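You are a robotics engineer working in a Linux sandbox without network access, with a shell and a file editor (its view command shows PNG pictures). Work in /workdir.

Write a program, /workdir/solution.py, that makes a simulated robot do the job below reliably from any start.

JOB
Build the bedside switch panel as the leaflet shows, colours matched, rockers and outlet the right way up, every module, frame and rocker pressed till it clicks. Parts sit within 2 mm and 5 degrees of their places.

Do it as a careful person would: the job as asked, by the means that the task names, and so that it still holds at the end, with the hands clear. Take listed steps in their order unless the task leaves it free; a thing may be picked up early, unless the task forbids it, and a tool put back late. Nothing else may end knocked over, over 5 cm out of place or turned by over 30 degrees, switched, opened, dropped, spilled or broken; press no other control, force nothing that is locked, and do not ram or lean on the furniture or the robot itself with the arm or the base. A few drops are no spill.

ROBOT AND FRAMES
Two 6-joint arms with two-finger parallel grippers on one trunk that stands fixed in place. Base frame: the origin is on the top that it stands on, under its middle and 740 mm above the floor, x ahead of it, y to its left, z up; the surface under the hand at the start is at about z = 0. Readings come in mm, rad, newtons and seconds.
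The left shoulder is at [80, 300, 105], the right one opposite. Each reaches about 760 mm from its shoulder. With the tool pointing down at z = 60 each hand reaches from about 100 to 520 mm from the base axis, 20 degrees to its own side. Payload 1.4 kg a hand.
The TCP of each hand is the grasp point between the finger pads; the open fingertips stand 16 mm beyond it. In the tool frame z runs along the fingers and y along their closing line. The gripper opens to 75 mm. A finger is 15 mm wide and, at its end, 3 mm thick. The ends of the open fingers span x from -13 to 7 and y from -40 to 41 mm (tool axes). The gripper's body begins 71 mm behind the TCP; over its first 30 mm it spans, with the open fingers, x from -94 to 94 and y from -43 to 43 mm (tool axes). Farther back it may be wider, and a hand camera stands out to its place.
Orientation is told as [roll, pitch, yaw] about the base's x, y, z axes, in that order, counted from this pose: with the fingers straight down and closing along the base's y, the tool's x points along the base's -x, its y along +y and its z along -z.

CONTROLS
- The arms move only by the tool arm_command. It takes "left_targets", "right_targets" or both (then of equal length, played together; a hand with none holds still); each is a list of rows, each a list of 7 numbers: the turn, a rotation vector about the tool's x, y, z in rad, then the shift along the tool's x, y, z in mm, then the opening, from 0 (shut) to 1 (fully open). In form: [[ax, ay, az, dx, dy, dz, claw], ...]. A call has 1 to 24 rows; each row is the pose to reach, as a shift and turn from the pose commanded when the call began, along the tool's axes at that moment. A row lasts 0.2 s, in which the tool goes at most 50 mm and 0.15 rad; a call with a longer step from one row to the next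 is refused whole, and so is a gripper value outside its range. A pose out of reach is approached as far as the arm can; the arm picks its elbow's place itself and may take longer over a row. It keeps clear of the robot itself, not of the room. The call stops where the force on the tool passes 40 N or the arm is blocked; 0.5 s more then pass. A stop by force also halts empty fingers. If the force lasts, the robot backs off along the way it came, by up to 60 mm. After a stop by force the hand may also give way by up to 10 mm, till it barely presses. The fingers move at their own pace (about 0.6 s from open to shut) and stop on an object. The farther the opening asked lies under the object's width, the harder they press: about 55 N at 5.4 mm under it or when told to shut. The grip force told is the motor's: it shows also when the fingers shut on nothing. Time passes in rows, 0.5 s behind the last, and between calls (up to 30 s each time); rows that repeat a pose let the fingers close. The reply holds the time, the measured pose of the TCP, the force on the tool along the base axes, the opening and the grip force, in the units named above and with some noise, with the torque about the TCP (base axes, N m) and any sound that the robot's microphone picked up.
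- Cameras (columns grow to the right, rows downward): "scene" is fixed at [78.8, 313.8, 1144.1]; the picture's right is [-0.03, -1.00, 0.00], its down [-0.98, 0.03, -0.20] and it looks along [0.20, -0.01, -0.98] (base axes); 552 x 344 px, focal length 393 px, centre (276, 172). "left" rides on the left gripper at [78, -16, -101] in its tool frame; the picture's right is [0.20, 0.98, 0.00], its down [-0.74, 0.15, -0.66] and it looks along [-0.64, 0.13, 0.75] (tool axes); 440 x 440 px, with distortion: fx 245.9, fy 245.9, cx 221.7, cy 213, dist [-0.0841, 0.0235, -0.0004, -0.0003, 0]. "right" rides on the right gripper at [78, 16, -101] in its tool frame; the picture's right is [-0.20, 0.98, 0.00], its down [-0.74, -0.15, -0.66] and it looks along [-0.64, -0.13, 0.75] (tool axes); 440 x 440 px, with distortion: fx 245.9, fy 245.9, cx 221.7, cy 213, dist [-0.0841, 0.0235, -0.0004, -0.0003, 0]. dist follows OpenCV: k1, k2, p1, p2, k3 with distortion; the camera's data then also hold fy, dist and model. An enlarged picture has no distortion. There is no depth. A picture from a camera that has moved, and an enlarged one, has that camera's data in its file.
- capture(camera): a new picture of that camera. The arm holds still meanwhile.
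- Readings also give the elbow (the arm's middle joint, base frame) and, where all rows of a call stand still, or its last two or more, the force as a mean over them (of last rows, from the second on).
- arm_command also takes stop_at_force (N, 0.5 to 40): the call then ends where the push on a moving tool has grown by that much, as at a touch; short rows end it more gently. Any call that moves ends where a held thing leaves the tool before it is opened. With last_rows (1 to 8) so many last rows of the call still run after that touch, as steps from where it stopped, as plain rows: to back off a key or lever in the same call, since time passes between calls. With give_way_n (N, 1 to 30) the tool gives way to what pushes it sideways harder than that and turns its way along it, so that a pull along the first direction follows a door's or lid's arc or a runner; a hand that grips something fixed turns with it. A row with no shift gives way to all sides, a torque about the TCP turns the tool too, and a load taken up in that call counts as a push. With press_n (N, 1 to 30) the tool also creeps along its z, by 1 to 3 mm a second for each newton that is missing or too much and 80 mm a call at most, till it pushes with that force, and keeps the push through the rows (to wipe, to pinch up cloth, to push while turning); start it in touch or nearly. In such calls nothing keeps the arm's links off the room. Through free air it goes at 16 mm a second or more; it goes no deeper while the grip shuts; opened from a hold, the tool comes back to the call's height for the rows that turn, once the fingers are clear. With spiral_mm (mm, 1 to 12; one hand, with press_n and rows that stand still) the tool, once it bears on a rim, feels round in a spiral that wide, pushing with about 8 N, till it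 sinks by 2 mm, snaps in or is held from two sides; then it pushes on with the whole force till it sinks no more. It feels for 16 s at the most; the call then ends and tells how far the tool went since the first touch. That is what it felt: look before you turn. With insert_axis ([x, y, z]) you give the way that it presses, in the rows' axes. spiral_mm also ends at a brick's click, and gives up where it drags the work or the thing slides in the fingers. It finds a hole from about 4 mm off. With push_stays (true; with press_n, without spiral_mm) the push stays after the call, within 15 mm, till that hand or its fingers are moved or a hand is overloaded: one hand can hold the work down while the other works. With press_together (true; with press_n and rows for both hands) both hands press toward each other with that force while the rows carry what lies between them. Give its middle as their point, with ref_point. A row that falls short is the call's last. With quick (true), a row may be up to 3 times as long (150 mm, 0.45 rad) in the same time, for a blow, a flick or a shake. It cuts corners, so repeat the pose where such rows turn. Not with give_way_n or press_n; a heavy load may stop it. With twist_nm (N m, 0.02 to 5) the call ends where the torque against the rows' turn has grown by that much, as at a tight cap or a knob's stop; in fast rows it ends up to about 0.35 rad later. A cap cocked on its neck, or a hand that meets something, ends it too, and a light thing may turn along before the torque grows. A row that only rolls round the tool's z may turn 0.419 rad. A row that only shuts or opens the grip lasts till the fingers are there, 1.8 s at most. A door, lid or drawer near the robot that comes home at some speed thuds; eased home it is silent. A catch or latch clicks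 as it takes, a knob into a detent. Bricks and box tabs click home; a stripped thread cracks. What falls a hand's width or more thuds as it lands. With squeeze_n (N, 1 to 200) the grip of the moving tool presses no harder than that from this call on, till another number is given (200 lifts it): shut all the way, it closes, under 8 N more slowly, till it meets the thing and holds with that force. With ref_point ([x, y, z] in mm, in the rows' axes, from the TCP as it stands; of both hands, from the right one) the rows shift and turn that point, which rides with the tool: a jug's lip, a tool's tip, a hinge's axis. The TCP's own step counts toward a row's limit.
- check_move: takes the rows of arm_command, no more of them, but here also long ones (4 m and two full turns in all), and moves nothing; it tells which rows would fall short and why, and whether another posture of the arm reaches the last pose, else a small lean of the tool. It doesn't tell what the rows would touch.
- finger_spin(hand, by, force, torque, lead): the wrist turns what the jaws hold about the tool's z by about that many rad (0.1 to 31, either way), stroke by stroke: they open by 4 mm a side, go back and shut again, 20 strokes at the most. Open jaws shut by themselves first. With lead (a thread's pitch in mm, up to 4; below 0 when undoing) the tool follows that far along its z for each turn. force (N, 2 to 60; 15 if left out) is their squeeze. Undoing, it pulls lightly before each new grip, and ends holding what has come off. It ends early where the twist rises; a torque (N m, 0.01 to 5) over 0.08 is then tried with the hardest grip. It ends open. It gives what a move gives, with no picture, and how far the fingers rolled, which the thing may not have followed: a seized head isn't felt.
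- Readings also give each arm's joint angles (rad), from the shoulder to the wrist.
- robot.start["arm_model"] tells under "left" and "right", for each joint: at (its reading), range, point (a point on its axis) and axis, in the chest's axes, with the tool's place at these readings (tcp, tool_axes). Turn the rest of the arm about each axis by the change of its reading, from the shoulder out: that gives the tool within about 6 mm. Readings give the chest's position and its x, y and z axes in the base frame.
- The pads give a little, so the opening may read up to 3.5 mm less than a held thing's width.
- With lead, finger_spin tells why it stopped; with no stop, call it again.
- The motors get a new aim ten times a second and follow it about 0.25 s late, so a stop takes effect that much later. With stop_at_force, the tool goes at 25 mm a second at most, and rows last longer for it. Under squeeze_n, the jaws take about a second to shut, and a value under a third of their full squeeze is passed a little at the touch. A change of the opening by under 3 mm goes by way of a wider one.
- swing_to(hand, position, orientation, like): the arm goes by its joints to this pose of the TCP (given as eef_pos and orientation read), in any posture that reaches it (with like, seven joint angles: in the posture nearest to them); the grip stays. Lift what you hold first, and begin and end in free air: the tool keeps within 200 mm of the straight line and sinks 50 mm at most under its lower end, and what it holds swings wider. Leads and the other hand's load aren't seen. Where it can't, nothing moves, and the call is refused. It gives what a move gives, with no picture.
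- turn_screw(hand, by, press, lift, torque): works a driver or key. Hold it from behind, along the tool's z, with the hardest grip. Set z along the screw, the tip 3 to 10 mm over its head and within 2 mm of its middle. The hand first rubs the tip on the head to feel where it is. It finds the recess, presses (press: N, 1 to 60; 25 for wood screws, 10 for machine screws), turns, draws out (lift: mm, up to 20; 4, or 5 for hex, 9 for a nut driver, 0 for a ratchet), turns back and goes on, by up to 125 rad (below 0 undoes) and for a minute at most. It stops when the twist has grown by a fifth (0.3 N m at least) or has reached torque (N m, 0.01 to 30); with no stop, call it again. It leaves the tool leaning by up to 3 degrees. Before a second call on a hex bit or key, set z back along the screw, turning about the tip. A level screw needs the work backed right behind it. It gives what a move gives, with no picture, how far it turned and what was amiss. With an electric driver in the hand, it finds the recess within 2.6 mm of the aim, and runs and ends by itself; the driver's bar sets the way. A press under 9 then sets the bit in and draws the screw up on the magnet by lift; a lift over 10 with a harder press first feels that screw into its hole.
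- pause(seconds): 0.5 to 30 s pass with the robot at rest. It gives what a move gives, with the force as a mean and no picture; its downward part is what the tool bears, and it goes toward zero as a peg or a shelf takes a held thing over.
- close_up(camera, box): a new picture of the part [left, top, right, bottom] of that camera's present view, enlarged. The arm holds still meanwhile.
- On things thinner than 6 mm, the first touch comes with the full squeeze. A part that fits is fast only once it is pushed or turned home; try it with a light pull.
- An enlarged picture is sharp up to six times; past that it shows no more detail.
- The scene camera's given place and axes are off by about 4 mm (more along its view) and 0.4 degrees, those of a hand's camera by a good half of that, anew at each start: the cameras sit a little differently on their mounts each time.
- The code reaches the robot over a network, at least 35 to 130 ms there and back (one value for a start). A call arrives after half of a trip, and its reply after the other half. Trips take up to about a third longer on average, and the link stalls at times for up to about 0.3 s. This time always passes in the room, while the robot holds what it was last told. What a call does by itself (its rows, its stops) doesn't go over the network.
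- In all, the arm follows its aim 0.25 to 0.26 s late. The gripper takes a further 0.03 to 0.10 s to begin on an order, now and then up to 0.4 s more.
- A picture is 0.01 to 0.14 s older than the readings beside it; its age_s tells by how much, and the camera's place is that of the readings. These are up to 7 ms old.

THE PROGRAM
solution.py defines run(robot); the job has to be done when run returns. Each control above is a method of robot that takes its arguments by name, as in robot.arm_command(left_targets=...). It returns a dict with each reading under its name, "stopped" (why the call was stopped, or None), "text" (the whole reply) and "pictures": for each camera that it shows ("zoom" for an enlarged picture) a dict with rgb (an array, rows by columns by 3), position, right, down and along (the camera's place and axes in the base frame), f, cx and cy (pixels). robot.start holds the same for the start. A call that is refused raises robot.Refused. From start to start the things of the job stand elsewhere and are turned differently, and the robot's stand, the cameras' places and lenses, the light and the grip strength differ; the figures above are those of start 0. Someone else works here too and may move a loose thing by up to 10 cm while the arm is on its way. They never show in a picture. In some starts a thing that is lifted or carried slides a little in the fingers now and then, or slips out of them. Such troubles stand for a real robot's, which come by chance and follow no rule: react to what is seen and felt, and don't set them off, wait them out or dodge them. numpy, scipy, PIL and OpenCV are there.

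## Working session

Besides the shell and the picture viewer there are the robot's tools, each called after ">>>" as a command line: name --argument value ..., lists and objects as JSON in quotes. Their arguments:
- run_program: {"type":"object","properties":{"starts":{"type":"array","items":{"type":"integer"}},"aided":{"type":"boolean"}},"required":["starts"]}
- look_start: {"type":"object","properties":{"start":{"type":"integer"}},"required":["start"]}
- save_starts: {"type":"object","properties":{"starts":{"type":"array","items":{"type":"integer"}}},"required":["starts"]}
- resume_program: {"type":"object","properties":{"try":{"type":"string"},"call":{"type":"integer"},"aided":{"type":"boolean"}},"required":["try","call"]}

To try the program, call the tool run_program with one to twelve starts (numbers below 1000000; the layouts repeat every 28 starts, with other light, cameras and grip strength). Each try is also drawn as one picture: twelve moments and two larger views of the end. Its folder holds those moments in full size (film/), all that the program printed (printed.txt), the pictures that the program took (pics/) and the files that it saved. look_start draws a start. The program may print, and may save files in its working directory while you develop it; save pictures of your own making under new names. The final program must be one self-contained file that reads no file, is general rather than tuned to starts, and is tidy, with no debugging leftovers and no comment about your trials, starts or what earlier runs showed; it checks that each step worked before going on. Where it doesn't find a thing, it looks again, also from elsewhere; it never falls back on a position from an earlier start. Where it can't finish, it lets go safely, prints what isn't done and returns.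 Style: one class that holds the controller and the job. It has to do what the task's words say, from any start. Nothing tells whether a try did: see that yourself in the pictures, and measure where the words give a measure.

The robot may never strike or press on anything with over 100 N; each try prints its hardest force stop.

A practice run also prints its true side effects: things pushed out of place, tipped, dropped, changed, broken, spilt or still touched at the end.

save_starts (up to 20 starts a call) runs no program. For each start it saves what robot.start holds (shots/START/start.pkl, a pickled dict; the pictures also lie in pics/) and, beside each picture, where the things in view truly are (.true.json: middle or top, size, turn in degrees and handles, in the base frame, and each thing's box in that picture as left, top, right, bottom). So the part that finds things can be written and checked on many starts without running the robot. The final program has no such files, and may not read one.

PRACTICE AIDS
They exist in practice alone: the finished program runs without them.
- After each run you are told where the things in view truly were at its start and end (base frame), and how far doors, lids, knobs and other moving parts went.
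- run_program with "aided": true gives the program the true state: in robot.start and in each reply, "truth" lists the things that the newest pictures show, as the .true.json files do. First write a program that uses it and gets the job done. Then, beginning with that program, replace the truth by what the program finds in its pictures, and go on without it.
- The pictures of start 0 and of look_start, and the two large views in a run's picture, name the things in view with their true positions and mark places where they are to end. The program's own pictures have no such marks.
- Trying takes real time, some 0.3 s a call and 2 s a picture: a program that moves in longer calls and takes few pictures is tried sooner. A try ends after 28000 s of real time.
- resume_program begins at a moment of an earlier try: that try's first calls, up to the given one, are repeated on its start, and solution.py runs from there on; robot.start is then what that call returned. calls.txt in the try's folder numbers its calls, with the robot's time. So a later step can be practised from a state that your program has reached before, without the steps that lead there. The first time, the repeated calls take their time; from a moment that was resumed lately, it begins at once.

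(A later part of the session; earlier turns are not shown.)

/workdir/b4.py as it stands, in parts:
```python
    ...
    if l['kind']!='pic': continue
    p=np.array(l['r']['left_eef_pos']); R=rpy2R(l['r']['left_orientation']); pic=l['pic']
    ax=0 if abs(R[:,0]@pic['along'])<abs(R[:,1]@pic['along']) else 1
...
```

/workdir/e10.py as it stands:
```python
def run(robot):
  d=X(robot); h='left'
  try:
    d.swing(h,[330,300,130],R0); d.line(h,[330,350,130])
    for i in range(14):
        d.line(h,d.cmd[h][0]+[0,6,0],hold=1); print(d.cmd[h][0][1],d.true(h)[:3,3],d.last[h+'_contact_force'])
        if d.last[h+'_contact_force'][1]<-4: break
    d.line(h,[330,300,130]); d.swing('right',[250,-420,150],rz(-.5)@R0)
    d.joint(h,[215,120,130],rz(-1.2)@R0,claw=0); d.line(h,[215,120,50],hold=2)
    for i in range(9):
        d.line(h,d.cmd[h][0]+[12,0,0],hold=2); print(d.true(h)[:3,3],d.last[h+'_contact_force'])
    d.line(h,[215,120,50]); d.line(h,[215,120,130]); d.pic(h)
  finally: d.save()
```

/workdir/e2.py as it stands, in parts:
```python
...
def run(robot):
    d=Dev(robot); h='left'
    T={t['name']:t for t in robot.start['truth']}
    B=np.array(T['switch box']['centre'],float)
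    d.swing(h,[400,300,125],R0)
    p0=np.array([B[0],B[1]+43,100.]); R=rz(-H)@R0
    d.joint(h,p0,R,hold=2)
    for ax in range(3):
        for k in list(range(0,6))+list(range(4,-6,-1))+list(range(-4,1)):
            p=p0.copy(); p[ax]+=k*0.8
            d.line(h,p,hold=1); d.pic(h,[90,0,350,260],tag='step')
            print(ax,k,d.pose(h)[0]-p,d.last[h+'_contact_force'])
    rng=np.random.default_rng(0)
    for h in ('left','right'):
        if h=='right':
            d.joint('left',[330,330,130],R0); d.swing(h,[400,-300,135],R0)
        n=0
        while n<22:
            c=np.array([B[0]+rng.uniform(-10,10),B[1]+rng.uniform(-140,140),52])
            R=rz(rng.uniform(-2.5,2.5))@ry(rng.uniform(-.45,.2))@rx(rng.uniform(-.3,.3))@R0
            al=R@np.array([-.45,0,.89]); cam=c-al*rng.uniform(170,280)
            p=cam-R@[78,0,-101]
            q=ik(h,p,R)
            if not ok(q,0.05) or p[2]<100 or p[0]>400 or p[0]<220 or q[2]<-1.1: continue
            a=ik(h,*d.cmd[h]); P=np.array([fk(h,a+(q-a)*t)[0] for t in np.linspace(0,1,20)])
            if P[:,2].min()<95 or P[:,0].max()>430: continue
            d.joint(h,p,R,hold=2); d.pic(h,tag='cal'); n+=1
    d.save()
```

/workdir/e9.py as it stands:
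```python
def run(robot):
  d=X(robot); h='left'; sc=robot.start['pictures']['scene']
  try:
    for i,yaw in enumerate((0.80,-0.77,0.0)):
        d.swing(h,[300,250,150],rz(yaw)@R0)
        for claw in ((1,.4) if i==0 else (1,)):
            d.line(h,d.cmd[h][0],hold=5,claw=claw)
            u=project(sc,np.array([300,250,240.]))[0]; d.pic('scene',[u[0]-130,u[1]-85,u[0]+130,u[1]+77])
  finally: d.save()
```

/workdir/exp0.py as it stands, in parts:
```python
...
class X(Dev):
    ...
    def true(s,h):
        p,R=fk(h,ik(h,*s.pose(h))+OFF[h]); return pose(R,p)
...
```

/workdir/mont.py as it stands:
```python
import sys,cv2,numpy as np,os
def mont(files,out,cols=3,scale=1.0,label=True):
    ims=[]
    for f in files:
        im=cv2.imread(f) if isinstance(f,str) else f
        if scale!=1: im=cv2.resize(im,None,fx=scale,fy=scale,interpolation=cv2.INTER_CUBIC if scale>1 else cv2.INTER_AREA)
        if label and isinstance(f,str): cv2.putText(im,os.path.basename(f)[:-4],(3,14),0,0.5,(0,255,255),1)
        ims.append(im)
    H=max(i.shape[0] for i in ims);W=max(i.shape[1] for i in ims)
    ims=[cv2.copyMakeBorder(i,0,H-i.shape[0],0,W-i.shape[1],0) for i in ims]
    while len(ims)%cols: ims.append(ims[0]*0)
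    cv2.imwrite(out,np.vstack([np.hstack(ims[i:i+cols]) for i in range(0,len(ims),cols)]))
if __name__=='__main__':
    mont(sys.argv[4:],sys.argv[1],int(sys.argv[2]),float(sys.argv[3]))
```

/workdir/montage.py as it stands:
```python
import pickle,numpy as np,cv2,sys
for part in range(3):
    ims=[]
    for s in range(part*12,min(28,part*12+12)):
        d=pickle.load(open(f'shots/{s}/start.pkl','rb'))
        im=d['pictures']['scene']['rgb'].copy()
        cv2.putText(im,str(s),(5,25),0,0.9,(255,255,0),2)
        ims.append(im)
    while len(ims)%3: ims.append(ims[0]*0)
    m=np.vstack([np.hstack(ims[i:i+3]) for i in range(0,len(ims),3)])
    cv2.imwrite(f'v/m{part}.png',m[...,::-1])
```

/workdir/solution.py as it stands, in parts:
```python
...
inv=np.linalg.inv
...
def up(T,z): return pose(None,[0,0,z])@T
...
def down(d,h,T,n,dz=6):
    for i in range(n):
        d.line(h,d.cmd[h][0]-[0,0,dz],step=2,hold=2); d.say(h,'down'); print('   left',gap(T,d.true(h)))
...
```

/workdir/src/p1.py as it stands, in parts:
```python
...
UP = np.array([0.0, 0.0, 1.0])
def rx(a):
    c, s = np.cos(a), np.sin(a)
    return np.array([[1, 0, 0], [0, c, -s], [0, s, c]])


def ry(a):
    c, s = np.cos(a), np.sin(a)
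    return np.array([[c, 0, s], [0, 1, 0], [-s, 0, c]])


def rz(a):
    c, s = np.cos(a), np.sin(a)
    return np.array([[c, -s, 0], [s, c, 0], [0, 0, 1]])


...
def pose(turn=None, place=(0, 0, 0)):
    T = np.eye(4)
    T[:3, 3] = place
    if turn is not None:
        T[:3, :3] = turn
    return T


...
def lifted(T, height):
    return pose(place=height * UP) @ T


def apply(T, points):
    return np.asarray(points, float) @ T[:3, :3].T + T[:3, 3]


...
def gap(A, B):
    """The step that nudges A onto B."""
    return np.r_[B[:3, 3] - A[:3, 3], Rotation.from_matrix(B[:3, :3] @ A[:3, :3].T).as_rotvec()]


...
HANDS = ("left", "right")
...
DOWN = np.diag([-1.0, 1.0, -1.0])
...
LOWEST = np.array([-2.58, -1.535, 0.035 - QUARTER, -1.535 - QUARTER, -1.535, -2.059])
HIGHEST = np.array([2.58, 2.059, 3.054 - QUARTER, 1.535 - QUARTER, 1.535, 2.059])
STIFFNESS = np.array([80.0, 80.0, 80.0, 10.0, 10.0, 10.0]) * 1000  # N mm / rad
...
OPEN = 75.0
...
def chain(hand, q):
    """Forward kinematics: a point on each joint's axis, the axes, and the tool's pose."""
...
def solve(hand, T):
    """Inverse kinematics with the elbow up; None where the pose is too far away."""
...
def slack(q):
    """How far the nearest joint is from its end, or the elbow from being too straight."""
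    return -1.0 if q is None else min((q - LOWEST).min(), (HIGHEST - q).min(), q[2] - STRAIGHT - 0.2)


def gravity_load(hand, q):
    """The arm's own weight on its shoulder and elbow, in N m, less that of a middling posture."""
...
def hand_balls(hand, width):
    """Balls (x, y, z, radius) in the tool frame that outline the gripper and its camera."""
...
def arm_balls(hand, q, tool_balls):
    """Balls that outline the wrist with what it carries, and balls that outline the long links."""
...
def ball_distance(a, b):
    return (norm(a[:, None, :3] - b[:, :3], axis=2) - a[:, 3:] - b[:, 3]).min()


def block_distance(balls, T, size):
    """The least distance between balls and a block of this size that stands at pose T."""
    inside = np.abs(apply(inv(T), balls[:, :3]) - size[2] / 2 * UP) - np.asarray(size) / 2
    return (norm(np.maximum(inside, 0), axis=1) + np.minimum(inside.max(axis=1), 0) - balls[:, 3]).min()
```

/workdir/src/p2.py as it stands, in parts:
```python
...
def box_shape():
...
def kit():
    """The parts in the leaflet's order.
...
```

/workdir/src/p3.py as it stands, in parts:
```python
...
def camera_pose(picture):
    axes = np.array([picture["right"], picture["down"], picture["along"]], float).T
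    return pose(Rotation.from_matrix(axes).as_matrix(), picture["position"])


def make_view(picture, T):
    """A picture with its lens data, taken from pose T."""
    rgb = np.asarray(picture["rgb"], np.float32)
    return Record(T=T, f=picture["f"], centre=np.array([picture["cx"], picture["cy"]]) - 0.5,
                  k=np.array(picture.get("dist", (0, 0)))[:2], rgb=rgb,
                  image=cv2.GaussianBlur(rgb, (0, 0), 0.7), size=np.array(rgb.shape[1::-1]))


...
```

```bash
cd /workdir && mkdir -p v && python3 - <<'E'
import pickle,cv2,numpy as np,json
from mont import mont
ims=[]
for s in (1,3,4,7,10,13):
    d=pickle.load(open(f'shots/{s}/start.pkl','rb'))
    im=np.array(d['pictures']['scene']['rgb'])[...,::-1].copy()
    im=cv2.resize(im,None,fx=1.3,fy=1.3,interpolation=cv2.INTER_CUBIC)
    cv2.putText(im,str(s),(3,20),0,.7,(0,255,255),2); ims.append(im)
mont(ims,'v/m.png',2)
for s in range(28):
    d=pickle.load(open(f'shots/{s}/start.pkl','rb'))
    t=json.load(open(f'shots/{s}/pics/000_scene.true.json'))['things']
    b=[x for x in t if x['name']=='switch box'][0]
    print(s,len(t),b['centre'],b['yaw'],'cam',np.round(d['pictures']['scene']['position']),np.round(d['pictures']['scene']['along'],2),round(d['pictures']['scene']['f']),d['pictures']['scene']['rgb'].shape,'L',d['left_eef_pos'],'R',d['right_eef_pos'])
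print([k for k in d.keys()])
E
```

```text
0 16 [250.0, 321.0, 26.0] -84.0 cam [  79.  314. 1144.] [ 0.2  -0.01 -0.98] 393 (344, 552, 3) L [398.2, 296.9, 106.5] R [399.6, -297.6, 126.7]
1 16 [264.0, 301.0, 26.0] -97.0 cam [-103.  393. 1482.] [ 0.29 -0.07 -0.96] 473 (344, 552, 3) L [188.5, 627.9, 113.0] R [397.9, -296.9, 120.5]
2 16 [314.0, 313.0, 26.0] -88.0 cam [-95.  44. 641.] [ 0.54  0.37 -0.76] 273 (344, 552, 3) L [397.3, 296.9, 118.5] R [397.4, -297.3, 124.8]
3 16 [252.0, 421.0, 26.0] -84.0 cam [-393. -460.  529.] [ 0.7   0.59 -0.41] 464 (344, 552, 3) L [395.7, 296.8, 112.3] R [398.2, -297.1, 119.3]
4 16 [287.0, 304.0, 26.0] -90.0 cam [-287. -562.  345.] [ 0.66  0.71 -0.25] 470 (344, 552, 3) L [397.2, 297.0, 113.5] R [397.7, -296.9, 120.6]
5 16 [278.0, 326.0, 26.0] -89.0 cam [-177.  325. 1423.] [ 0.35 -0.06 -0.94] 473 (344, 552, 3) L [396.8, 296.5, 113.7] R [397.7, -297.4, 120.7]
6 16 [223.0, 105.0, 26.0] -101.0 cam [  29. -114. 1012.] [ 0.27  0.22 -0.94] 392 (344, 552, 3) L [396.9, 297.2, 113.1] R [398.3, -297.6, 120.0]
7 16 [278.0, 320.0, 26.0] -88.0 cam [  38.  316. 1158.] [ 0.25 -0.01 -0.97] 405 (344, 552, 3) L [395.9, 297.0, 120.7] R [399.8, -297.1, 126.9]
8 16 [286.0, 13.0, 26.0] -91.0 cam [  50. -116. 1048.] [ 0.25  0.18 -0.95] 462 (344, 552, 3) L [398.5, 297.4, 113.4] R [397.6, -297.3, 121.1]
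9 16 [282.0, 317.0, 26.0] -99.0 cam [-144.  202. 1448.] [ 0.32  0.02 -0.95] 473 (344, 552, 3) L [394.3, 296.9, 112.6] R [398.6, -296.9, 119.3]
10 16 [269.0, 117.0, 26.0] -89.0 cam [ 104.  193. 1044.] [ 0.21 -0.01 -0.98] 404 (344, 552, 3) L [396.1, 297.4, 127.8] R [399.4, -297.2, 127.8]
11 16 [294.0, 302.0, 26.0] -90.0 cam [  81.  208. 1149.] [ 0.15 -0.01 -0.99] 402 (344, 552, 3) L [396.7, 296.5, 105.2] R [397.9, -297.1, 118.9]
12 16 [297.0, 110.0, 26.0] -90.0 cam [ -36. -367.  912.] [ 0.34  0.51 -0.79] 393 (344, 552, 3) L [398.0, 296.8, 104.6] R [398.6, -296.8, 125.9]
13 16 [285.0, 119.0, 26.0] -92.0 cam [ -498. -1526.  1434.] [ 0.35  0.73 -0.59] 473 (344, 552, 3) L [397.5, 297.3, 105.4] R [397.9, -297.1, 120.1]
14 16 [301.0, 61.0, 26.0] -92.0 cam [ -279. -1076.  1231.] [ 0.35  0.65 -0.67] 473 (344, 552, 3) L [398.6, 296.8, 110.8] R [398.3, -296.7, 118.1]
15 16 [275.0, 314.0, 26.0] -98.0 cam [ -689. -1172.   591.] [ 0.58  0.78 -0.25] 473 (344, 552, 3) L [399.1, 297.1, 117.9] R [398.5, -296.7, 120.4]
16 16 [284.0, 303.0, 26.0] -87.0 cam [-102.   39.  630.] [ 0.44  0.3  -0.85] 208 (344, 552, 3) L [396.7, 296.4, 113.7] R [398.7, -297.3, 120.5]
17 16 [247.0, -8.0, 26.0] -109.0 cam [  24.  -62. 1028.] [ 0.27  0.11 -0.96] 432 (344, 552, 3) L [398.1, 296.6, 113.8] R [398.0, -297.0, 120.7]
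18 16 [279.0, 302.0, 26.0] -89.0 cam [-101.  425. 1436.] [ 0.26 -0.08 -0.96] 473 (344, 552, 3) L [396.7, 296.9, 110.9] R [398.8, -297.3, 119.2]
19 16 [297.0, 16.0, 26.0] -88.0 cam [ -261. -1002.   663.] [ 0.46  0.78 -0.43] 473 (344, 552, 3) L [394.9, 296.8, 115.0] R [397.4, -297.1, 120.8]
20 16 [270.0, 93.0, 26.0] -93.0 cam [ -45. -339.  888.] [ 0.29  0.46 -0.84] 369 (344, 552, 3) L [397.3, 297.3, 119.6] R [398.3, -297.4, 126.2]
21 16 [259.0, 312.0, 26.0] -82.0 cam [ -49.  591. 1426.] [ 0.27 -0.2  -0.94] 473 (344, 552, 3) L [396.8, 297.1, 113.9] R [397.4, -296.8, 121.8]
22 16 [290.0, 10.0, 26.0] -90.0 cam [  23.  -91. 1012.] [ 0.37  0.12 -0.92] 395 (344, 552, 3) L [397.4, 296.9, 113.3] R [397.9, -296.8, 120.5]
23 16 [296.0, 325.0, 26.0] -90.0 cam [-132.  471. 1404.] [ 0.3  -0.12 -0.95] 473 (344, 552, 3) L [397.7, 297.0, 102.1] R [398.6, -296.9, 120.4]
24 16 [312.0, 299.0, 26.0] -91.0 cam [ 100.  498. 1101.] [ 0.29 -0.13 -0.95] 314 (344, 552, 3) L [397.5, 296.7, 116.9] R [397.8, -297.3, 124.1]
25 16 [254.0, 320.0, 26.0] -75.0 cam [-130.  512. 1449.] [ 0.31 -0.13 -0.94] 473 (344, 552, 3) L [397.9, 296.9, 117.6] R [397.4, -297.3, 122.4]
26 16 [275.0, 103.0, 26.0] -92.0 cam [ 46. 343. 997.] [ 0.26 -0.18 -0.95] 345 (344, 552, 3) L [397.8, 297.0, 113.9] R [398.4, -297.0, 120.8]
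27 16 [306.0, -7.0, 26.0] -88.0 cam [  97.   34. 1044.] [ 0.23 -0.02 -0.97] 473 (344, 552, 3) L [397.2, 297.4, 113.4] R [397.8, -297.3, 120.8]
['stopped', 'text', 't', 'left_eef_pos', 'left_orientation', 'left_contact_force', 'left_wrist_torque', 'left_gripper_width', 'left_gripper_force', 'left_joint angles', 'left_elbow', 'right_eef_pos', 'right_orientation', 'right_contact_force', 'right_wrist_torque', 'right_gripper_width', 'right_gripper_force', 'right_joint angles', 'right_elbow', 'chest position', 'chest axes', 'pictures', 'arm_model']
```

View /workdir/v/m.png

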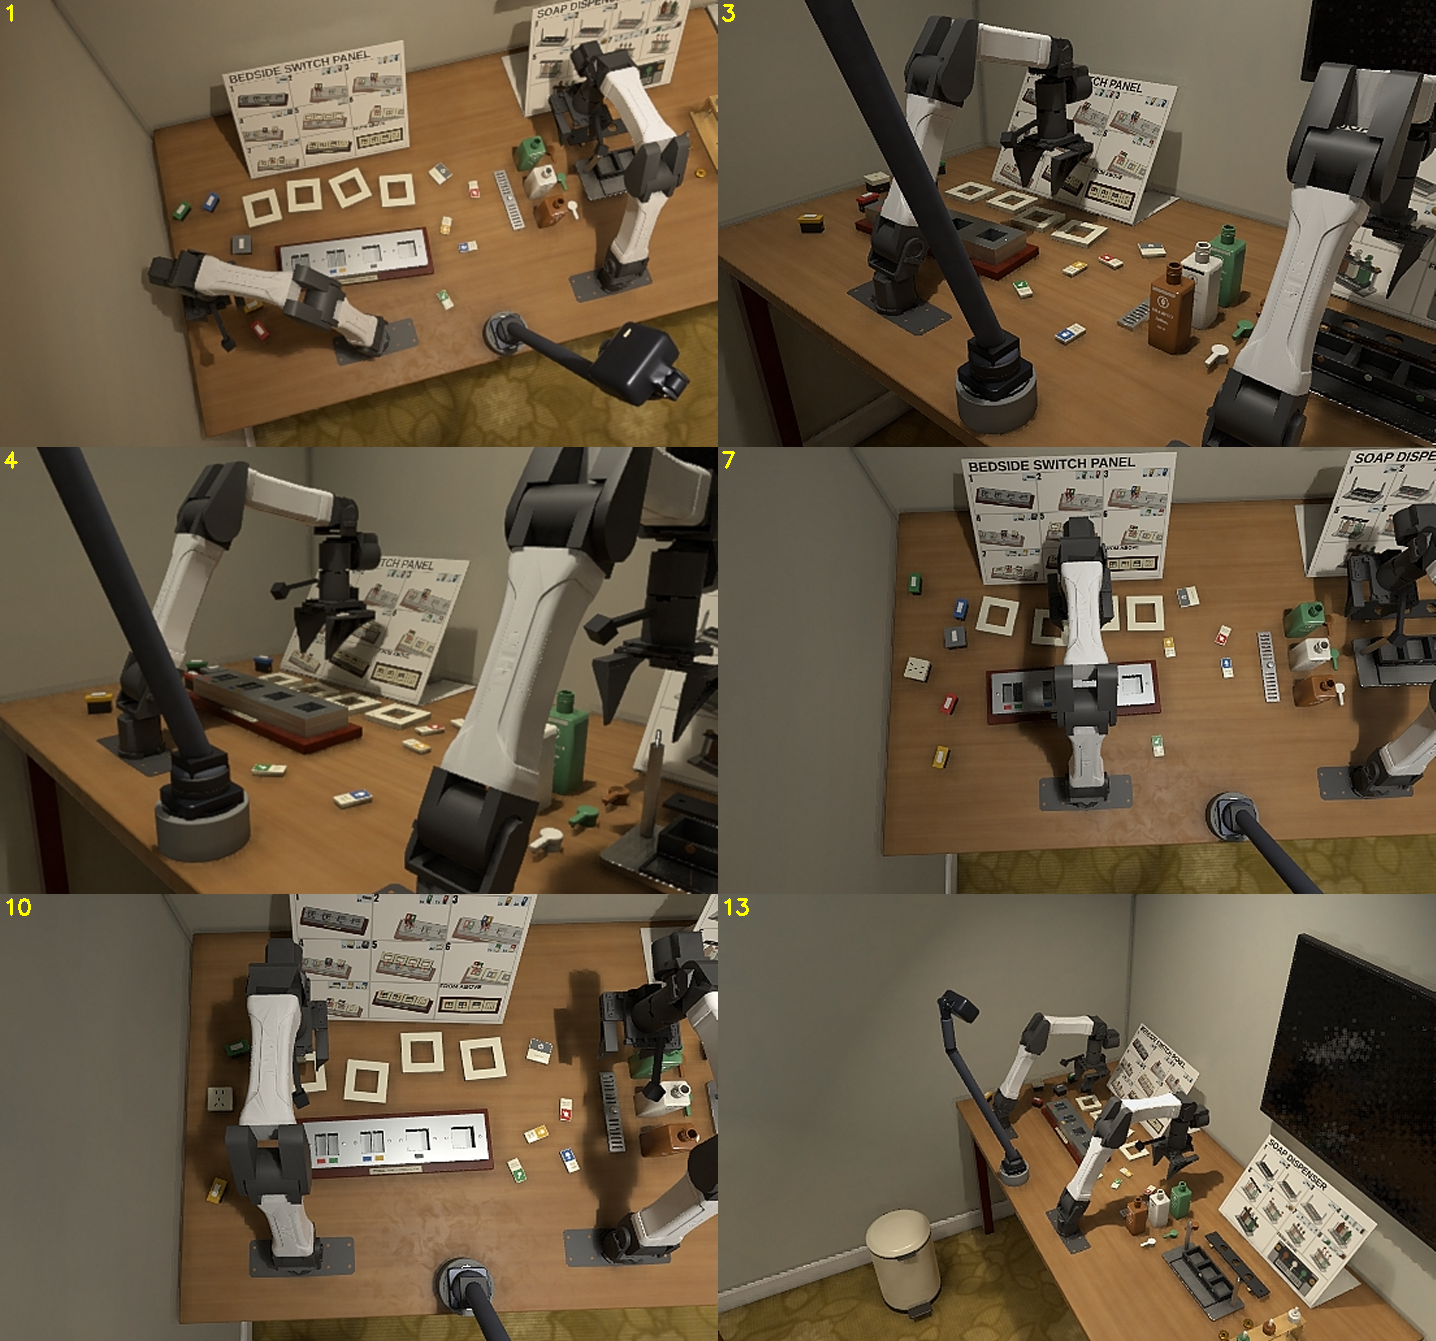

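```bash
cd /workdir && mkdir -p old && mv a?.py a10.py b?.py e?.py e10.py boxfit.pkl montage.py old/ 2>/dev/null; cat > src/p4.py <<'E'
# -------------------------------------------------------------------------------------- controller

VANTAGE = np.array([0.0, -0.21, 0.01, -0.25, -0.86, 1.83])  # the camera high up, looking down
PARKED = np.array([0.0, -0.45, 0.45, -0.3, 0.0, 0.0])
MAST = np.array([(0, 0, z, 50) for z in range(0, 600, 40)], float)
CRUISE = 88.0  # the height of the hand's lowest point on its way
DITHER = np.array([1, 1, -1, 1, 1, 1]) * (np.linspace(0.016, 0.001, 20) * (-1) ** np.arange(20))[:, None]
BOX = slice(16, 19)  # the box's x, y and yaw in the estimated state
ERRORS = {"left": slice(0, 8), "right": slice(8, 16)}  # six joint offsets and two compliances


class PanelBuilder:
    """Drives both arms, keeps track of the kit, and builds the panel."""

    def __init__(self, robot):
        self.robot, self.reply = robot, robot.start
        self.parts, self.box_shape = kit(), box_shape()
        self.state = np.r_[np.tile(np.radians([0, 0, 0, 0, 0, 0, 0.14, 0.4]), 2), 0, 0, 0]
        self.doubt = np.diag(np.r_[np.tile(np.radians([1.3, 1.2, 1.2, 2.5, 2.5, 2.5, 0.1, 0.2]), 2), 1, 1, 1] ** 2)
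        self.limits = Record(left=420.0, right=-420.0, far=480.0)
        self.clicked = False
        self.arms = {}
        for hand in HANDS:
            picture = robot.start["pictures"][hand]
            self.arms[hand] = Record(
                command=None, opening=OPEN, bias=np.zeros(6), load=None, held=None, shift=None, parked=False,
                lens=make_view(picture, inv(chain(hand, self.posture(hand)).tool) @ camera_pose(picture)))

    # Where the arms are. Postures are joint angles as the motors read them; poses are true ones.

    def posture(self, hand):
        roll, pitch, yaw = self.reply[f"{hand}_orientation"]
        return solve(hand, pose(rz(yaw) @ ry(pitch) @ rx(roll) @ DOWN, self.reply[f"{hand}_eef_pos"]))

    def width(self, hand):
        return self.reply[f"{hand}_gripper_width"]

    def joint_error(self, hand, q):
        errors = self.state[ERRORS[hand]]
        return errors[:6] + np.r_[0, errors[6:] * gravity_load(hand, q), 0, 0, 0]

    def tool(self, hand, q=None):
        q = self.posture(hand) if q is None else q
        return chain(hand, q + self.joint_error(hand, q + self.state[ERRORS[hand]][:6])).tool

    def aim(self, hand, T):
        """The posture that puts the tool at T; None if there is none."""
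        q = solve(hand, T)
        q = None if q is None else q - self.joint_error(hand, q)
        return q if slack(q) > 0.01 else None

    def reach(self, hand, T):
        q = self.aim(hand, T)
        if q is None:
            raise RuntimeError(f"the {hand} hand does not reach there")
        return q

    # Moving.

    def resync(self, hand):
        """Makes the commanded pose known, by a short swing upward from where the hand is."""
        arm = self.arms[hand]
        q = np.clip(self.posture(hand) + arm.bias - [0, 0.05, 0, 0, 0, 0], LOWEST + 0.03, HIGHEST - 0.03)
        T = chain(hand, q).tool
        self.reply = self.robot.swing_to(
            hand=hand, position=T[:3, 3].tolist(), like=list(self.reply[f"{hand}_joint angles"]),
            orientation=Rotation.from_matrix(T[:3, :3] @ DOWN).as_euler("xyz").tolist())
        arm.command = q

    def move(self, hand, path, opening=None):
        """Plays a list of postures, each for at least one row."""
        arm = self.arms[hand]
        if arm.command is None:
            self.resync(hand)
        arm.opening, arm.parked = arm.opening if opening is None else opening, False
        rows = [arm.command]
        for q in path:
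            q = np.clip(q + arm.bias, LOWEST + 0.005, HIGHEST - 0.005)
            tools = [chain(hand, between).tool for between in np.linspace(rows[-1], q, 5)]
            steps = 4 * np.array([gap(A, B) for A, B in zip(tools, tools[1:])])
            count = max(norm(steps[:, :3], axis=1).max() / 36, norm(steps[:, 3:], axis=1).max() / 0.135)
            rows += list(np.linspace(rows[-1], q, int(count) + 2)[1:])
        for first in range(1, len(rows), 24):
            start, batch = inv(chain(hand, arm.command).tool), rows[first:first + 24]
            steps = [gap(np.eye(4), start @ chain(hand, q).tool) for q in batch]
            targets = [np.r_[step[3:], step[:3], arm.opening / OPEN].tolist() for step in steps]
            self.reply = self.robot.arm_command(**{f"{hand}_targets": targets})
            self.clicked |= any(sound in str(self.reply.get("heard")) for sound in ("snap", "click"))
            trouble = self.reply["stopped"] or next((key for key in self.reply if "out of reach" in key), None)
            arm.command = None if trouble else batch[-1]
            if trouble:
                raise RuntimeError(f"the {hand} arm stopped: {trouble}")

    def grip(self, hand, opening):
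        self.move(hand, [self.arms[hand].command - self.arms[hand].bias] * 4, opening)

    def settle(self, hand, T, tolerance=0.5, rounds=2):
        """Brings the tool exactly to T: a fading tremor frees the joints of their friction."""
        arm, q = self.arms[hand], self.reach(hand, T)
        for _ in range(rounds):
            self.move(hand, [q, *(q + DITHER), q, q])
            miss = gap(T, self.tool(hand))
            if norm(miss[:3] * [1, 1, 0.4]) < tolerance:
                break
            arm.bias += 0.7 * (q - self.posture(hand))

    def stroke(self, hand, T, heights, forces, point):
        """Takes the tool through heights above T while it bears down on a point with these forces."""
        arm = chain(hand, self.reach(hand, T))
        yielding = -np.cross(arm.axes, point - arm.points)[:, 2] / STIFFNESS
        path = [self.reach(hand, lifted(T, height)) + force * yielding
                for height, force in zip(*np.broadcast_arrays(heights, forces))]
        self.move(hand, path + path[-1:] * 2)

    # Keeping clear.

    def outline(self, hand, opening=None):
        """Balls in the tool frame around the hand and what it holds."""
        arm = self.arms[hand]
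        balls = hand_balls(hand, self.width(hand) if opening is None else opening)
        if arm.load:
            corners = np.array([(x, y, z) for x in (-0.5, 0.5) for y in (-0.5, 0.5) for z in (0, 1)])
            balls = np.r_[balls, np.c_[apply(arm.held, corners * arm.load.size), np.zeros(8)]]
        return balls

    def obstacles(self, hand, parked=False):
        """Balls around the camera mast and the other arm, as it stands or once it is parked."""
        other = HANDS[hand == "left"]
        return np.concatenate([MAST, *arm_balls(other, PARKED if parked else self.posture(other),
                                                hand_balls(other, OPEN))])

    def room(self, hand, q, balls, obstacles, blocks=()):
        """The hand's distance from known things, from the edge of the kit's area, and from the table."""
        wrist, links = arm_balls(hand, q + self.state[ERRORS[hand]][:6], balls)
        x, y, z, radius = np.r_[wrist, links[-1:]].T
        high = z - radius > 200
        left = np.where(high, max(self.limits.left, 400), self.limits.left)
        right = np.where(high, min(self.limits.right, -400), self.limits.right)
        edge = np.min([left - y, y - right, self.limits.far + 0.4 * z - x], axis=0) - radius
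        things = min(ball_distance(wrist, links), ball_distance(np.r_[wrist, links], obstacles) - 10,
                     *(block_distance(wrist, T, size) for T, size in blocks))
        return Record(things=things, edge=edge.min(), height=(z - radius).min(), least=min(things, edge.min()))

    def way_out(self, hand, q, room):
        """Postures that lead from q straight up to cruising height, and then away from what is near."""
        def shifted(step):
            near = solve(hand, pose(place=step) @ chain(hand, path[-1]).tool)
            return near if slack(near) > 0.03 else path[-1] - [0, 0.04, 0, 0, 0, 0]

        path = [q]
        while room(path[-1]).height < CRUISE and len(path) < 15:
            path.append(shifted(UP * min(18, CRUISE + 1 - room(path[-1]).height)))
        while room(path[-1]).least < 12 and len(path) < 25:
            best = max(map(shifted, 20 * np.r_[np.eye(3), -np.eye(3)[:2]]), key=lambda near: room(near).least)
            if room(best).least < room(path[-1]).least + 2:
                break
            path.append(best)
        return path

    def route(self, hand, start, goal, balls):
        """A path from one posture to another: up, across by the clearest way, and down."""
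        def room(q):
            return self.room(hand, q, balls, obstacles)

        obstacles, random = self.obstacles(hand), np.random.default_rng(0)
        out, back = self.way_out(hand, start, room), self.way_out(hand, goal, room)
        a, b = out[-1], back[-1]
        wanted, best = min(10, room(a).least, room(b).least) - 2, (-np.inf, None)
        for attempt in range(80):
            via = (a + b) / 2 + min(attempt / 15, 1) * random.normal(0, [0.25, 0.25, 0.2, 0.2, 0.3, 0.7])
            via = np.clip(via - [0, 0.02 * min(attempt, 8), 0, 0, 0, 0], LOWEST + 0.05, HIGHEST - 0.05)
            rooms = map(room, np.r_[np.linspace(a, via, 9), np.linspace(via, b, 9)])
            margin = min(min(r.least - wanted, r.height - CRUISE + 4) for r in rooms)
            best = max(best, (margin, via), key=lambda pair: pair[0])
            if margin >= 0:
                break
        if best[0] < -8:
            raise RuntimeError(f"there is no clear way for the {hand} arm")
        return out[1:] + [a, best[1], b] + back[::-1] + [goal]

    def travel(self, hand, goal, opening=None):
        """Moves to a posture in free air; an empty hand may change its opening once it is up."""
        arm = self.arms[hand]
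        balls = self.outline(hand, None if opening is None else max(opening, self.width(hand)))
        self.move(hand, self.route(hand, self.posture(hand), goal, balls), opening)
E
cat > build.sh <<'E'
#!/bin/bash
# build.sh [dev tail ...] : solution.py = src parts + tails
cd /workdir
cat src/p1.py src/p2.py src/p3.py src/p4.py $(ls src/p5.py src/p6.py 2>/dev/null) > core.py
cat core.py "$@" > solution.py
E
chmod +x build.sh
cat > x1.py <<'E'


import pickle, time
def run(robot):
    b = PanelBuilder(robot); log = []
    box = [t for t in robot.start['truth'] if t['name'] == 'switch box'][0]['centre']
    def shot(h, box=None):
        r = robot.capture(camera=h) if box is None else robot.close_up(camera=h, box=box)
        log.append(dict(h=h, q=b.posture(h), w=b.width(h), pic=r['pictures'][h if box is None else 'zoom'], truth=r.get('truth')))
    try:
        todo = [('left', 0, 1), ('left', -0.3, -1)]
        if box[1] > 250: todo += [('left', 0.45, -1), ('left', 0.5, 1)]
        else: todo += [('left', -0.7, -1), ('right', 0.6, 1), ('right', 0.0, -1)]
        for i, (h, turn, side) in enumerate(todo):
            if i == 2: b.limits.left = box[1] + 380
            if h == 'right' and not b.arms['left'].parked: b.travel('left', PARKED); b.arms['left'].parked = True
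            t = time.time()
            b.travel(h, VANTAGE * [1, 1, 1, 1, side, side] + [turn, 0, 0, 0, 0, 0], 75)
            print(h, turn, side, b.tool(h)[:3, 3].round(), (b.arms[h].command - b.posture(h)).round(3), round(time.time() - t, 1), b.reply['t'])
            shot(h)
            if i == 0 or (h == 'right' and side == 1): shot(h, [90, 130, 350, 390])
    finally:
        pickle.dump(dict(log=log, truth=robot.start['truth']), open('log.pkl', 'wb'))
E
./build.sh x1.py && export OMP_NUM_THREADS=1 && python3 - <<'E'
import pickle,time
from core import *
np.set_printoptions(precision=2,suppress=True)
for s in (0,1,27):
    r=Record(start=pickle.load(open(f'shots/{s}/start.pkl','rb')))
    b=PanelBuilder(r)
    print(b.arms['left'].lens.T[:3,3], b.posture('left'))
    t=time.time()
    p=b.route('left',b.posture('left'),VANTAGE,b.outline('left'))
    print(np.array(p),time.time()-t)
    q2=VANTAGE*[1,1,1,1,-1,-1]+[-.3,0,0,0,0,0]
    p=b.route('left',VANTAGE,q2,b.outline('left'))
    print(np.array(p),time.time()-t)
print(chain('left',PARKED).tool, chain('left',PARKED).points, b.room('left',PARKED,b.outline('left'),b.obstacles('left')))
E
```

```text
[  78.13  -15.9  -100.6 ] [-0.01  0.45 -0.22 -0.21 -0.    0.01]
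[[-0.01  0.45 -0.22 -0.21 -0.    0.01]
 [-0.    0.12 -0.11 -0.23 -0.43  0.92]
 [ 0.   -0.21  0.01 -0.25 -0.86  1.83]
 [ 0.   -0.21  0.01 -0.25 -0.86  1.83]
 [ 0.   -0.21  0.01 -0.25 -0.86  1.83]] 0.029573917388916016
[[ 0.   -0.21  0.01 -0.25 -0.86  1.83]
 [-0.15 -0.21  0.01 -0.25  0.    0.  ]
 [-0.3  -0.21  0.01 -0.25  0.86 -1.83]
 [-0.3  -0.21  0.01 -0.25  0.86 -1.83]
 [-0.3  -0.21  0.01 -0.25  0.86 -1.83]] 0.059537410736083984
[  77.63  -16.24 -100.5 ] [ 1.09  0.37 -0.14 -0.24  0.   -1.08]
[[ 1.06  0.3  -0.04 -0.27  0.   -1.06]
 [ 1.03  0.23  0.04 -0.29  0.   -1.03]
 [ 1.    0.17  0.12 -0.3   0.   -1.  ]
 [ 0.96  0.1   0.19 -0.31  0.   -0.96]
 [ 0.92  0.04  0.26 -0.31  0.   -0.92]
 [ 0.88 -0.02  0.32 -0.31  0.   -0.87]
 [ 0.83 -0.07  0.37 -0.31  0.   -0.82]
 [ 0.77 -0.13  0.42 -0.3   0.01 -0.77]
 [ 0.7  -0.18  0.46 -0.3   0.01 -0.7 ]
 [ 0.63 -0.23  0.5  -0.28  0.01 -0.63]
 [ 0.55 -0.27  0.54 -0.27  0.01 -0.55]
 [ 0.46 -0.31  0.56 -0.26  0.01 -0.46]
 [ 0.37 -0.34  0.58 -0.25  0.01 -0.37]
 [ 0.26 -0.37  0.6  -0.24  0.01 -0.26]
 [ 0.26 -0.37  0.6  -0.24  0.01 -0.26]
 [ 0.13 -0.29  0.3  -0.24 -0.43  0.78]
 [ 0.   -0.21  0.01 -0.25 -0.86  1.83]
 [ 0.   -0.21  0.01 -0.25 -0.86  1.83]
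 [ 0.   -0.21  0.01 -0.25 -0.86  1.83]] 0.14858794212341309
[[ 0.   -0.21  0.01 -0.25 -0.86  1.83]
 [-0.15 -0.21  0.01 -0.25  0.    0.  ]
 [-0.3  -0.21  0.01 -0.25  0.86 -1.83]
 [-0.3  -0.21  0.01 -0.25  0.86 -1.83]
 [-0.3  -0.21  0.01 -0.25  0.86 -1.83]] 0.17506647109985352
[  78.46  -16.05 -100.39] [-0.01  0.45 -0.25 -0.18 -0.    0.01]
[[-0.01  0.45 -0.25 -0.18 -0.    0.01]
 [-0.    0.12 -0.12 -0.21 -0.43  0.92]
 [ 0.   -0.21  0.01 -0.25 -0.86  1.83]
 [ 0.   -0.21  0.01 -0.25 -0.86  1.83]
 [ 0.   -0.21  0.01 -0.25 -0.86  1.83]] 0.03902935981750488
[[ 0.   -0.21  0.01 -0.25 -0.86  1.83]
 [-0.15 -0.21  0.01 -0.25  0.    0.  ]
 [-0.3  -0.21  0.01 -0.25  0.86 -1.83]
 [-0.3  -0.21  0.01 -0.25  0.86 -1.83]
 [-0.3  -0.21  0.01 -0.25  0.86 -1.83]] 0.06781268119812012
[[ -0.96   0.     0.3  239.15]
 [  0.     1.     0.   300.  ]
 [ -0.3    0.    -0.96 160.15]
 [  0.     0.     0.     1.  ]] [[ 60.   300.   105.  ]
 [ 80.   300.   105.  ]
 [-34.83 300.   342.72]
 [210.17 300.   402.72]
 [232.04 300.   332.02]
 [232.04 300.   332.02]] namespace(things=np.float64(36.55256159369846), edge=np.float64(55.60000000000002), height=np.float64(143.3367412315444), least=np.float64(36.55256159369846))
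```

>>> run_program --starts '[28,29,31,34]' --aided true

```text
start 28: the program ran to its end; ended at 26 s after 12 calls; force stops 0; side effects: none; picture: runs/016_start28/film.png
truly, at the start (base frame, mm): switch box middle [250.0, 321.0, 26.0], turned -84.0 degrees; red switch module middle [127.0, 571.0, 18.0], turned 118.0 degrees; do-not-disturb rocker middle [218.0, 23.0, 5.0], turned 79.0 degrees; green switch module middle [395.0, 684.0, 18.0], turned -112.0 degrees; make-up-room rocker middle [232.0, 67.0, 5.0], turned -98.0 degrees; blue switch module middle [393.0, 522.0, 18.0], turned -175.0 degrees; bed lamp rocker middle [284.0, -18.0, 5.0], turned -47.0 degrees; yellow switch module middle [189.0, 586.0, 18.0], turned 16.0 degrees; desk lamp rocker middle [347.0, 57.0, 5.0], turned -114.0 degrees; grey switch module middle [330.0, 564.0, 18.0], turned -94.0 degrees; master rocker middle [434.0, -19.0, 5.0], turned 40.0 degrees; outlet module middle [283.0, 646.0, 18.0], turned 104.0 degrees; cover frame middle [474.0, 519.0, 6.0], turned 102.0 degrees; cover frame middle [415.0, 385.0, 6.0], turned -95.0 degrees; cover frame middle [416.0, 254.0, 6.0], turned -97.0 degrees; cover frame middle [446.0, 133.0, 6.0], turned -93.0 degrees
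truly, at the end (base frame, mm): switch box middle [250.0, 321.0, 26.0], turned -84.0 degrees; red switch module middle [127.0, 571.0, 18.0], turned 118.0 degrees; do-not-disturb rocker middle [218.0, 23.0, 5.0], turned 79.0 degrees; green switch module middle [395.0, 684.0, 18.0], turned -112.0 degrees; make-up-room rocker middle [232.0, 67.0, 5.0], turned -98.0 degrees; blue switch module middle [393.0, 522.0, 18.0], turned -175.0 degrees; bed lamp rocker middle [284.0, -18.0, 5.0], turned -47.0 degrees; yellow switch module middle [189.0, 586.0, 18.0], turned 16.0 degrees; desk lamp rocker middle [347.0, 57.0, 5.0], turned -114.0 degrees; grey switch module middle [330.0, 564.0, 18.0], turned -94.0 degrees; master rocker middle [434.0, -19.0, 5.0], turned 40.0 degrees; outlet module middle [283.0, 646.0, 18.0], turned 104.0 degrees; cover frame middle [474.0, 519.0, 6.0], turned 102.0 degrees; cover frame middle [415.0, 385.0, 6.0], turned -95.0 degrees; cover frame middle [416.0, 254.0, 6.0], turned -97.0 degrees; cover frame middle [446.0, 133.0, 6.0], turned -93.0 degrees
left 0 1 [327. 146. 340.] [ 0.003 -0.005  0.001 -0.003 -0.002 -0.   ] 4.3 5.9
left -0.3 -1 [360. 369. 340.] [-0.004  0.002 -0.006  0.003  0.004 -0.004] 7.2 14.4
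left 0.45 -1 [236. 554. 342.] [ 0.005 -0.002  0.002  0.007  0.001  0.006] 2.4 17.3
left 0.5 1 [369. 292. 341.] [ 0.006  0.001 -0.001  0.006 -0.006 -0.009] 6.6 25.7

start 29: the program ran to its end; ended at 29 s after 13 calls; force stops 0; side effects: none; picture: runs/016_start29/film.png
truly, at the start (base frame, mm): switch box middle [264.0, 301.0, 26.0], turned -97.0 degrees; red switch module middle [151.0, 559.0, 18.0], turned -63.0 degrees; do-not-disturb rocker middle [370.0, -44.0, 5.0], turned 82.0 degrees; green switch module middle [492.0, 687.0, 18.0], turned -136.0 degrees; make-up-room rocker middle [114.0, 111.0, 5.0], turned -76.0 degrees; blue switch module middle [496.0, 612.0, 18.0], turned 51.0 degrees; bed lamp rocker middle [228.0, 17.0, 5.0], turned -3.0 degrees; yellow switch module middle [214.0, 563.0, 18.0], turned 10.0 degrees; desk lamp rocker middle [295.0, 54.0, 5.0], turned 62.0 degrees; grey switch module middle [368.0, 558.0, 18.0], turned -102.0 degrees; master rocker middle [434.0, 27.0, 5.0], turned -155.0 degrees; outlet module middle [329.0, 668.0, 18.0], turned -37.0 degrees; cover frame middle [455.0, 493.0, 6.0], turned 1.0 degrees; cover frame middle [462.0, 381.0, 6.0], turned -99.0 degrees; cover frame middle [452.0, 263.0, 6.0], turned -79.0 degrees; cover frame middle [416.0, 148.0, 6.0], turned -99.0 degrees
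truly, at the end (base frame, mm): switch box middle [264.0, 301.0, 26.0], turned -97.0 degrees; red switch module middle [151.0, 559.0, 18.0], turned -63.0 degrees; do-not-disturb rocker middle [370.0, -44.0, 5.0], turned 82.0 degrees; green switch module middle [492.0, 687.0, 18.0], turned -136.0 degrees; make-up-room rocker middle [114.0, 111.0, 5.0], turned -76.0 degrees; blue switch module middle [496.0, 612.0, 18.0], turned 51.0 degrees; bed lamp rocker middle [228.0, 17.0, 5.0], turned -3.0 degrees; yellow switch module middle [214.0, 563.0, 18.0], turned 10.0 degrees; desk lamp rocker middle [295.0, 54.0, 5.0], turned 62.0 degrees; grey switch module middle [368.0, 558.0, 18.0], turned -102.0 degrees; master rocker middle [434.0, 27.0, 5.0], turned -155.0 degrees; outlet module middle [329.0, 668.0, 18.0], turned -37.0 degrees; cover frame middle [455.0, 493.0, 6.0], turned 1.0 degrees; cover frame middle [462.0, 381.0, 6.0], turned -99.0 degrees; cover frame middle [452.0, 263.0, 6.0], turned -79.0 degrees; cover frame middle [416.0, 148.0, 6.0], turned -99.0 degrees
left 0 1 [326. 148. 340.] [-0.006  0.003 -0.004 -0.006 -0.003  0.007] 7.9 9.7
left -0.3 -1 [360. 368. 340.] [-0.003  0.001 -0.005  0.003  0.007 -0.   ] 6.6 18.1
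left 0.45 -1 [234. 555. 341.] [-0.002 -0.001  0.002  0.003  0.007  0.005] 2.4 21.0
left 0.5 1 [368. 293. 341.] [ 0.    -0.001  0.002 -0.003 -0.003  0.001] 6.6 29.3

start 31: the program ran to its end; ended at 26 s after 12 calls; force stops 0; side effects: none; picture: runs/016_start31/film.png
truly, at the start (base frame, mm): switch box middle [252.0, 421.0, 26.0], turned -84.0 degrees; do-not-disturb rocker middle [391.0, 116.0, 5.0], turned -10.0 degrees; green switch module middle [493.0, 748.0, 18.0], turned -116.0 degrees; make-up-room rocker middle [218.0, 171.0, 5.0], turned -29.0 degrees; bed lamp rocker middle [172.0, 26.0, 5.0], turned 85.0 degrees; yellow switch module middle [114.0, 668.0, 18.0], turned 40.0 degrees; desk lamp rocker middle [329.0, 148.0, 5.0], turned -91.0 degrees; grey switch module middle [407.0, 679.0, 18.0], turned -99.0 degrees; master rocker middle [478.0, 84.0, 5.0], turned -45.0 degrees; cover frame middle [453.0, 573.0, 6.0], turned -86.0 degrees; cover frame middle [474.0, 455.0, 6.0], turned -87.0 degrees; cover frame middle [444.0, 348.0, 6.0], turned 7.0 degrees; cover frame middle [445.0, 234.0, 6.0], turned -80.0 degrees; locking plate middle [442.0, -350.0, 17.0], turned -90.0 degrees; plate rest middle [442.0, -350.0, 7.0], turned -90.0 degrees; dispenser stand middle [322.0, -350.0, 66.0], turned -90.0 degrees
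truly, at the end (base frame, mm): switch box middle [252.0, 421.0, 26.0], turned -84.0 degrees; do-not-disturb rocker middle [391.0, 116.0, 5.0], turned -10.0 degrees; green switch module middle [493.0, 748.0, 18.0], turned -116.0 degrees; make-up-room rocker middle [218.0, 171.0, 5.0], turned -29.0 degrees; blue switch module middle [409.0, 761.0, 18.0], turned -137.0 degrees; bed lamp rocker middle [172.0, 26.0, 5.0], turned 85.0 degrees; yellow switch module middle [114.0, 668.0, 18.0], turned 40.0 degrees; desk lamp rocker middle [329.0, 148.0, 5.0], turned -91.0 degrees; grey switch module middle [407.0, 679.0, 18.0], turned -99.0 degrees; master rocker middle [478.0, 84.0, 5.0], turned -45.0 degrees; outlet module middle [330.0, 762.0, 18.0], turned 173.0 degrees; cover frame middle [453.0, 573.0, 6.0], turned -86.0 degrees; cover frame middle [474.0, 455.0, 6.0], turned -87.0 degrees; cover frame middle [444.0, 348.0, 6.0], turned 7.0 degrees; cover frame middle [445.0, 234.0, 6.0], turned -80.0 degrees; locking plate middle [442.0, -350.0, 17.0], turned -90.0 degrees
left 0 1 [328. 146. 341.] [ 0.003 -0.004  0.004 -0.    -0.006  0.001] 4.3 6.1
left -0.3 -1 [361. 369. 341.] [-0.006 -0.001 -0.001  0.005  0.002  0.004] 6.3 14.6
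left 0.45 -1 [234. 554. 341.] [ 0.005  0.    -0.004  0.003 -0.006 -0.001] 2.5 17.4
left 0.5 1 [369. 293. 341.] [ 0.002 -0.003  0.001  0.004 -0.001  0.003] 7.4 25.6

start 34: the program ran to its end; ended at 36 s after 17 calls; force stops 0; side effects: none; picture: runs/016_start34/film.png
truly, at the start (base frame, mm): switch box middle [223.0, 105.0, 26.0], turned -101.0 degrees; red switch module middle [227.0, 352.0, 18.0], turned 94.0 degrees; do-not-disturb rocker middle [205.0, -246.0, 5.0], turned -164.0 degrees; green switch module middle [373.0, 394.0, 18.0], turned -105.0 degrees; make-up-room rocker middle [113.0, -158.0, 5.0], turned -79.0 degrees; blue switch module middle [468.0, 450.0, 18.0], turned -87.0 degrees; bed lamp rocker middle [149.0, -203.0, 5.0], turned 92.0 degrees; desk lamp rocker middle [354.0, -160.0, 5.0], turned -172.0 degrees; grey switch module middle [311.0, 361.0, 18.0], turned -90.0 degrees; master rocker middle [425.0, -169.0, 5.0], turned 39.0 degrees; outlet module middle [355.0, 460.0, 18.0], turned 56.0 degrees; cover frame middle [456.0, 301.0, 6.0], turned -55.0 degrees; cover frame middle [475.0, 176.0, 6.0], turned -86.0 degrees; cover frame middle [404.0, 64.0, 6.0], turned 169.0 degrees; cover frame middle [432.0, -57.0, 6.0], turned -96.0 degrees; body wash bottle middle [412.0, -395.0, 65.0], turned -90.0 degrees
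truly, at the end (base frame, mm): switch box middle [223.0, 105.0, 26.0], turned -101.0 degrees; red switch module middle [227.0, 352.0, 18.0], turned 94.0 degrees; do-not-disturb rocker middle [205.0, -246.0, 5.0], turned -164.0 degrees; green switch module middle [373.0, 394.0, 18.0], turned -105.0 degrees; make-up-room rocker middle [113.0, -158.0, 5.0], turned -79.0 degrees; blue switch module middle [468.0, 450.0, 18.0], turned -87.0 degrees; bed lamp rocker middle [149.0, -203.0, 5.0], turned 92.0 degrees; yellow switch module middle [244.0, 483.0, 18.0], turned 150.0 degrees; desk lamp rocker middle [354.0, -160.0, 5.0], turned -172.0 degrees; grey switch module middle [311.0, 361.0, 18.0], turned -90.0 degrees; master rocker middle [425.0, -169.0, 5.0], turned 39.0 degrees; outlet module middle [355.0, 460.0, 18.0], turned 56.0 degrees; cover frame middle [456.0, 301.0, 6.0], turned -55.0 degrees; cover frame middle [475.0, 176.0, 6.0], turned -86.0 degrees; cover frame middle [404.0, 64.0, 6.0], turned 169.0 degrees; cover frame middle [432.0, -57.0, 6.0], turned -96.0 degrees
left 0 1 [328. 146. 340.] [ 0.    -0.006  0.001 -0.    -0.003  0.001] 4.6 5.8
left -0.3 -1 [361. 368. 341.] [ 0.     0.    -0.003  0.005  0.002 -0.001] 6.2 14.2
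left -0.7 -1 [363. 247. 341.] [-0.003  0.001 -0.001 -0.     0.005 -0.006] 1.7 16.2
right 0.6 1 [ 368. -276.  341.] [ 0.001 -0.006  0.006 -0.005 -0.002  0.009] 5.1 27.3
right 0.0 -1 [ 326. -146.  342.] [-0.    -0.003  0.005 -0.007  0.002 -0.004] 7.1 36.0
```

```bash
cd /workdir && ls runs/016_start28/pics && python3 mont.py v/m.png 4 0.85 runs/016_start28/pics/0{0[1-9],[1-9]?}_left.png runs/016_start31/pics/0{0[1-9],[1-9]?}_left.png $(ls runs/016_start34/pics/0*_left.png runs/016_start34/pics/0*_right.png | grep -v 000_) runs/016_start29/pics/*zoom.png runs/016_start34/pics/*zoom.png 2>&1 | tail -3
```

```text
000_left.json
000_left.png
000_right.json
000_right.png
000_scene.json
000_scene.png
004_left.json
004_left.png
005_zoom.json
005_zoom.png
009_left.json
009_left.png
012_left.json
012_left.png
016_left.json
016_left.png
```

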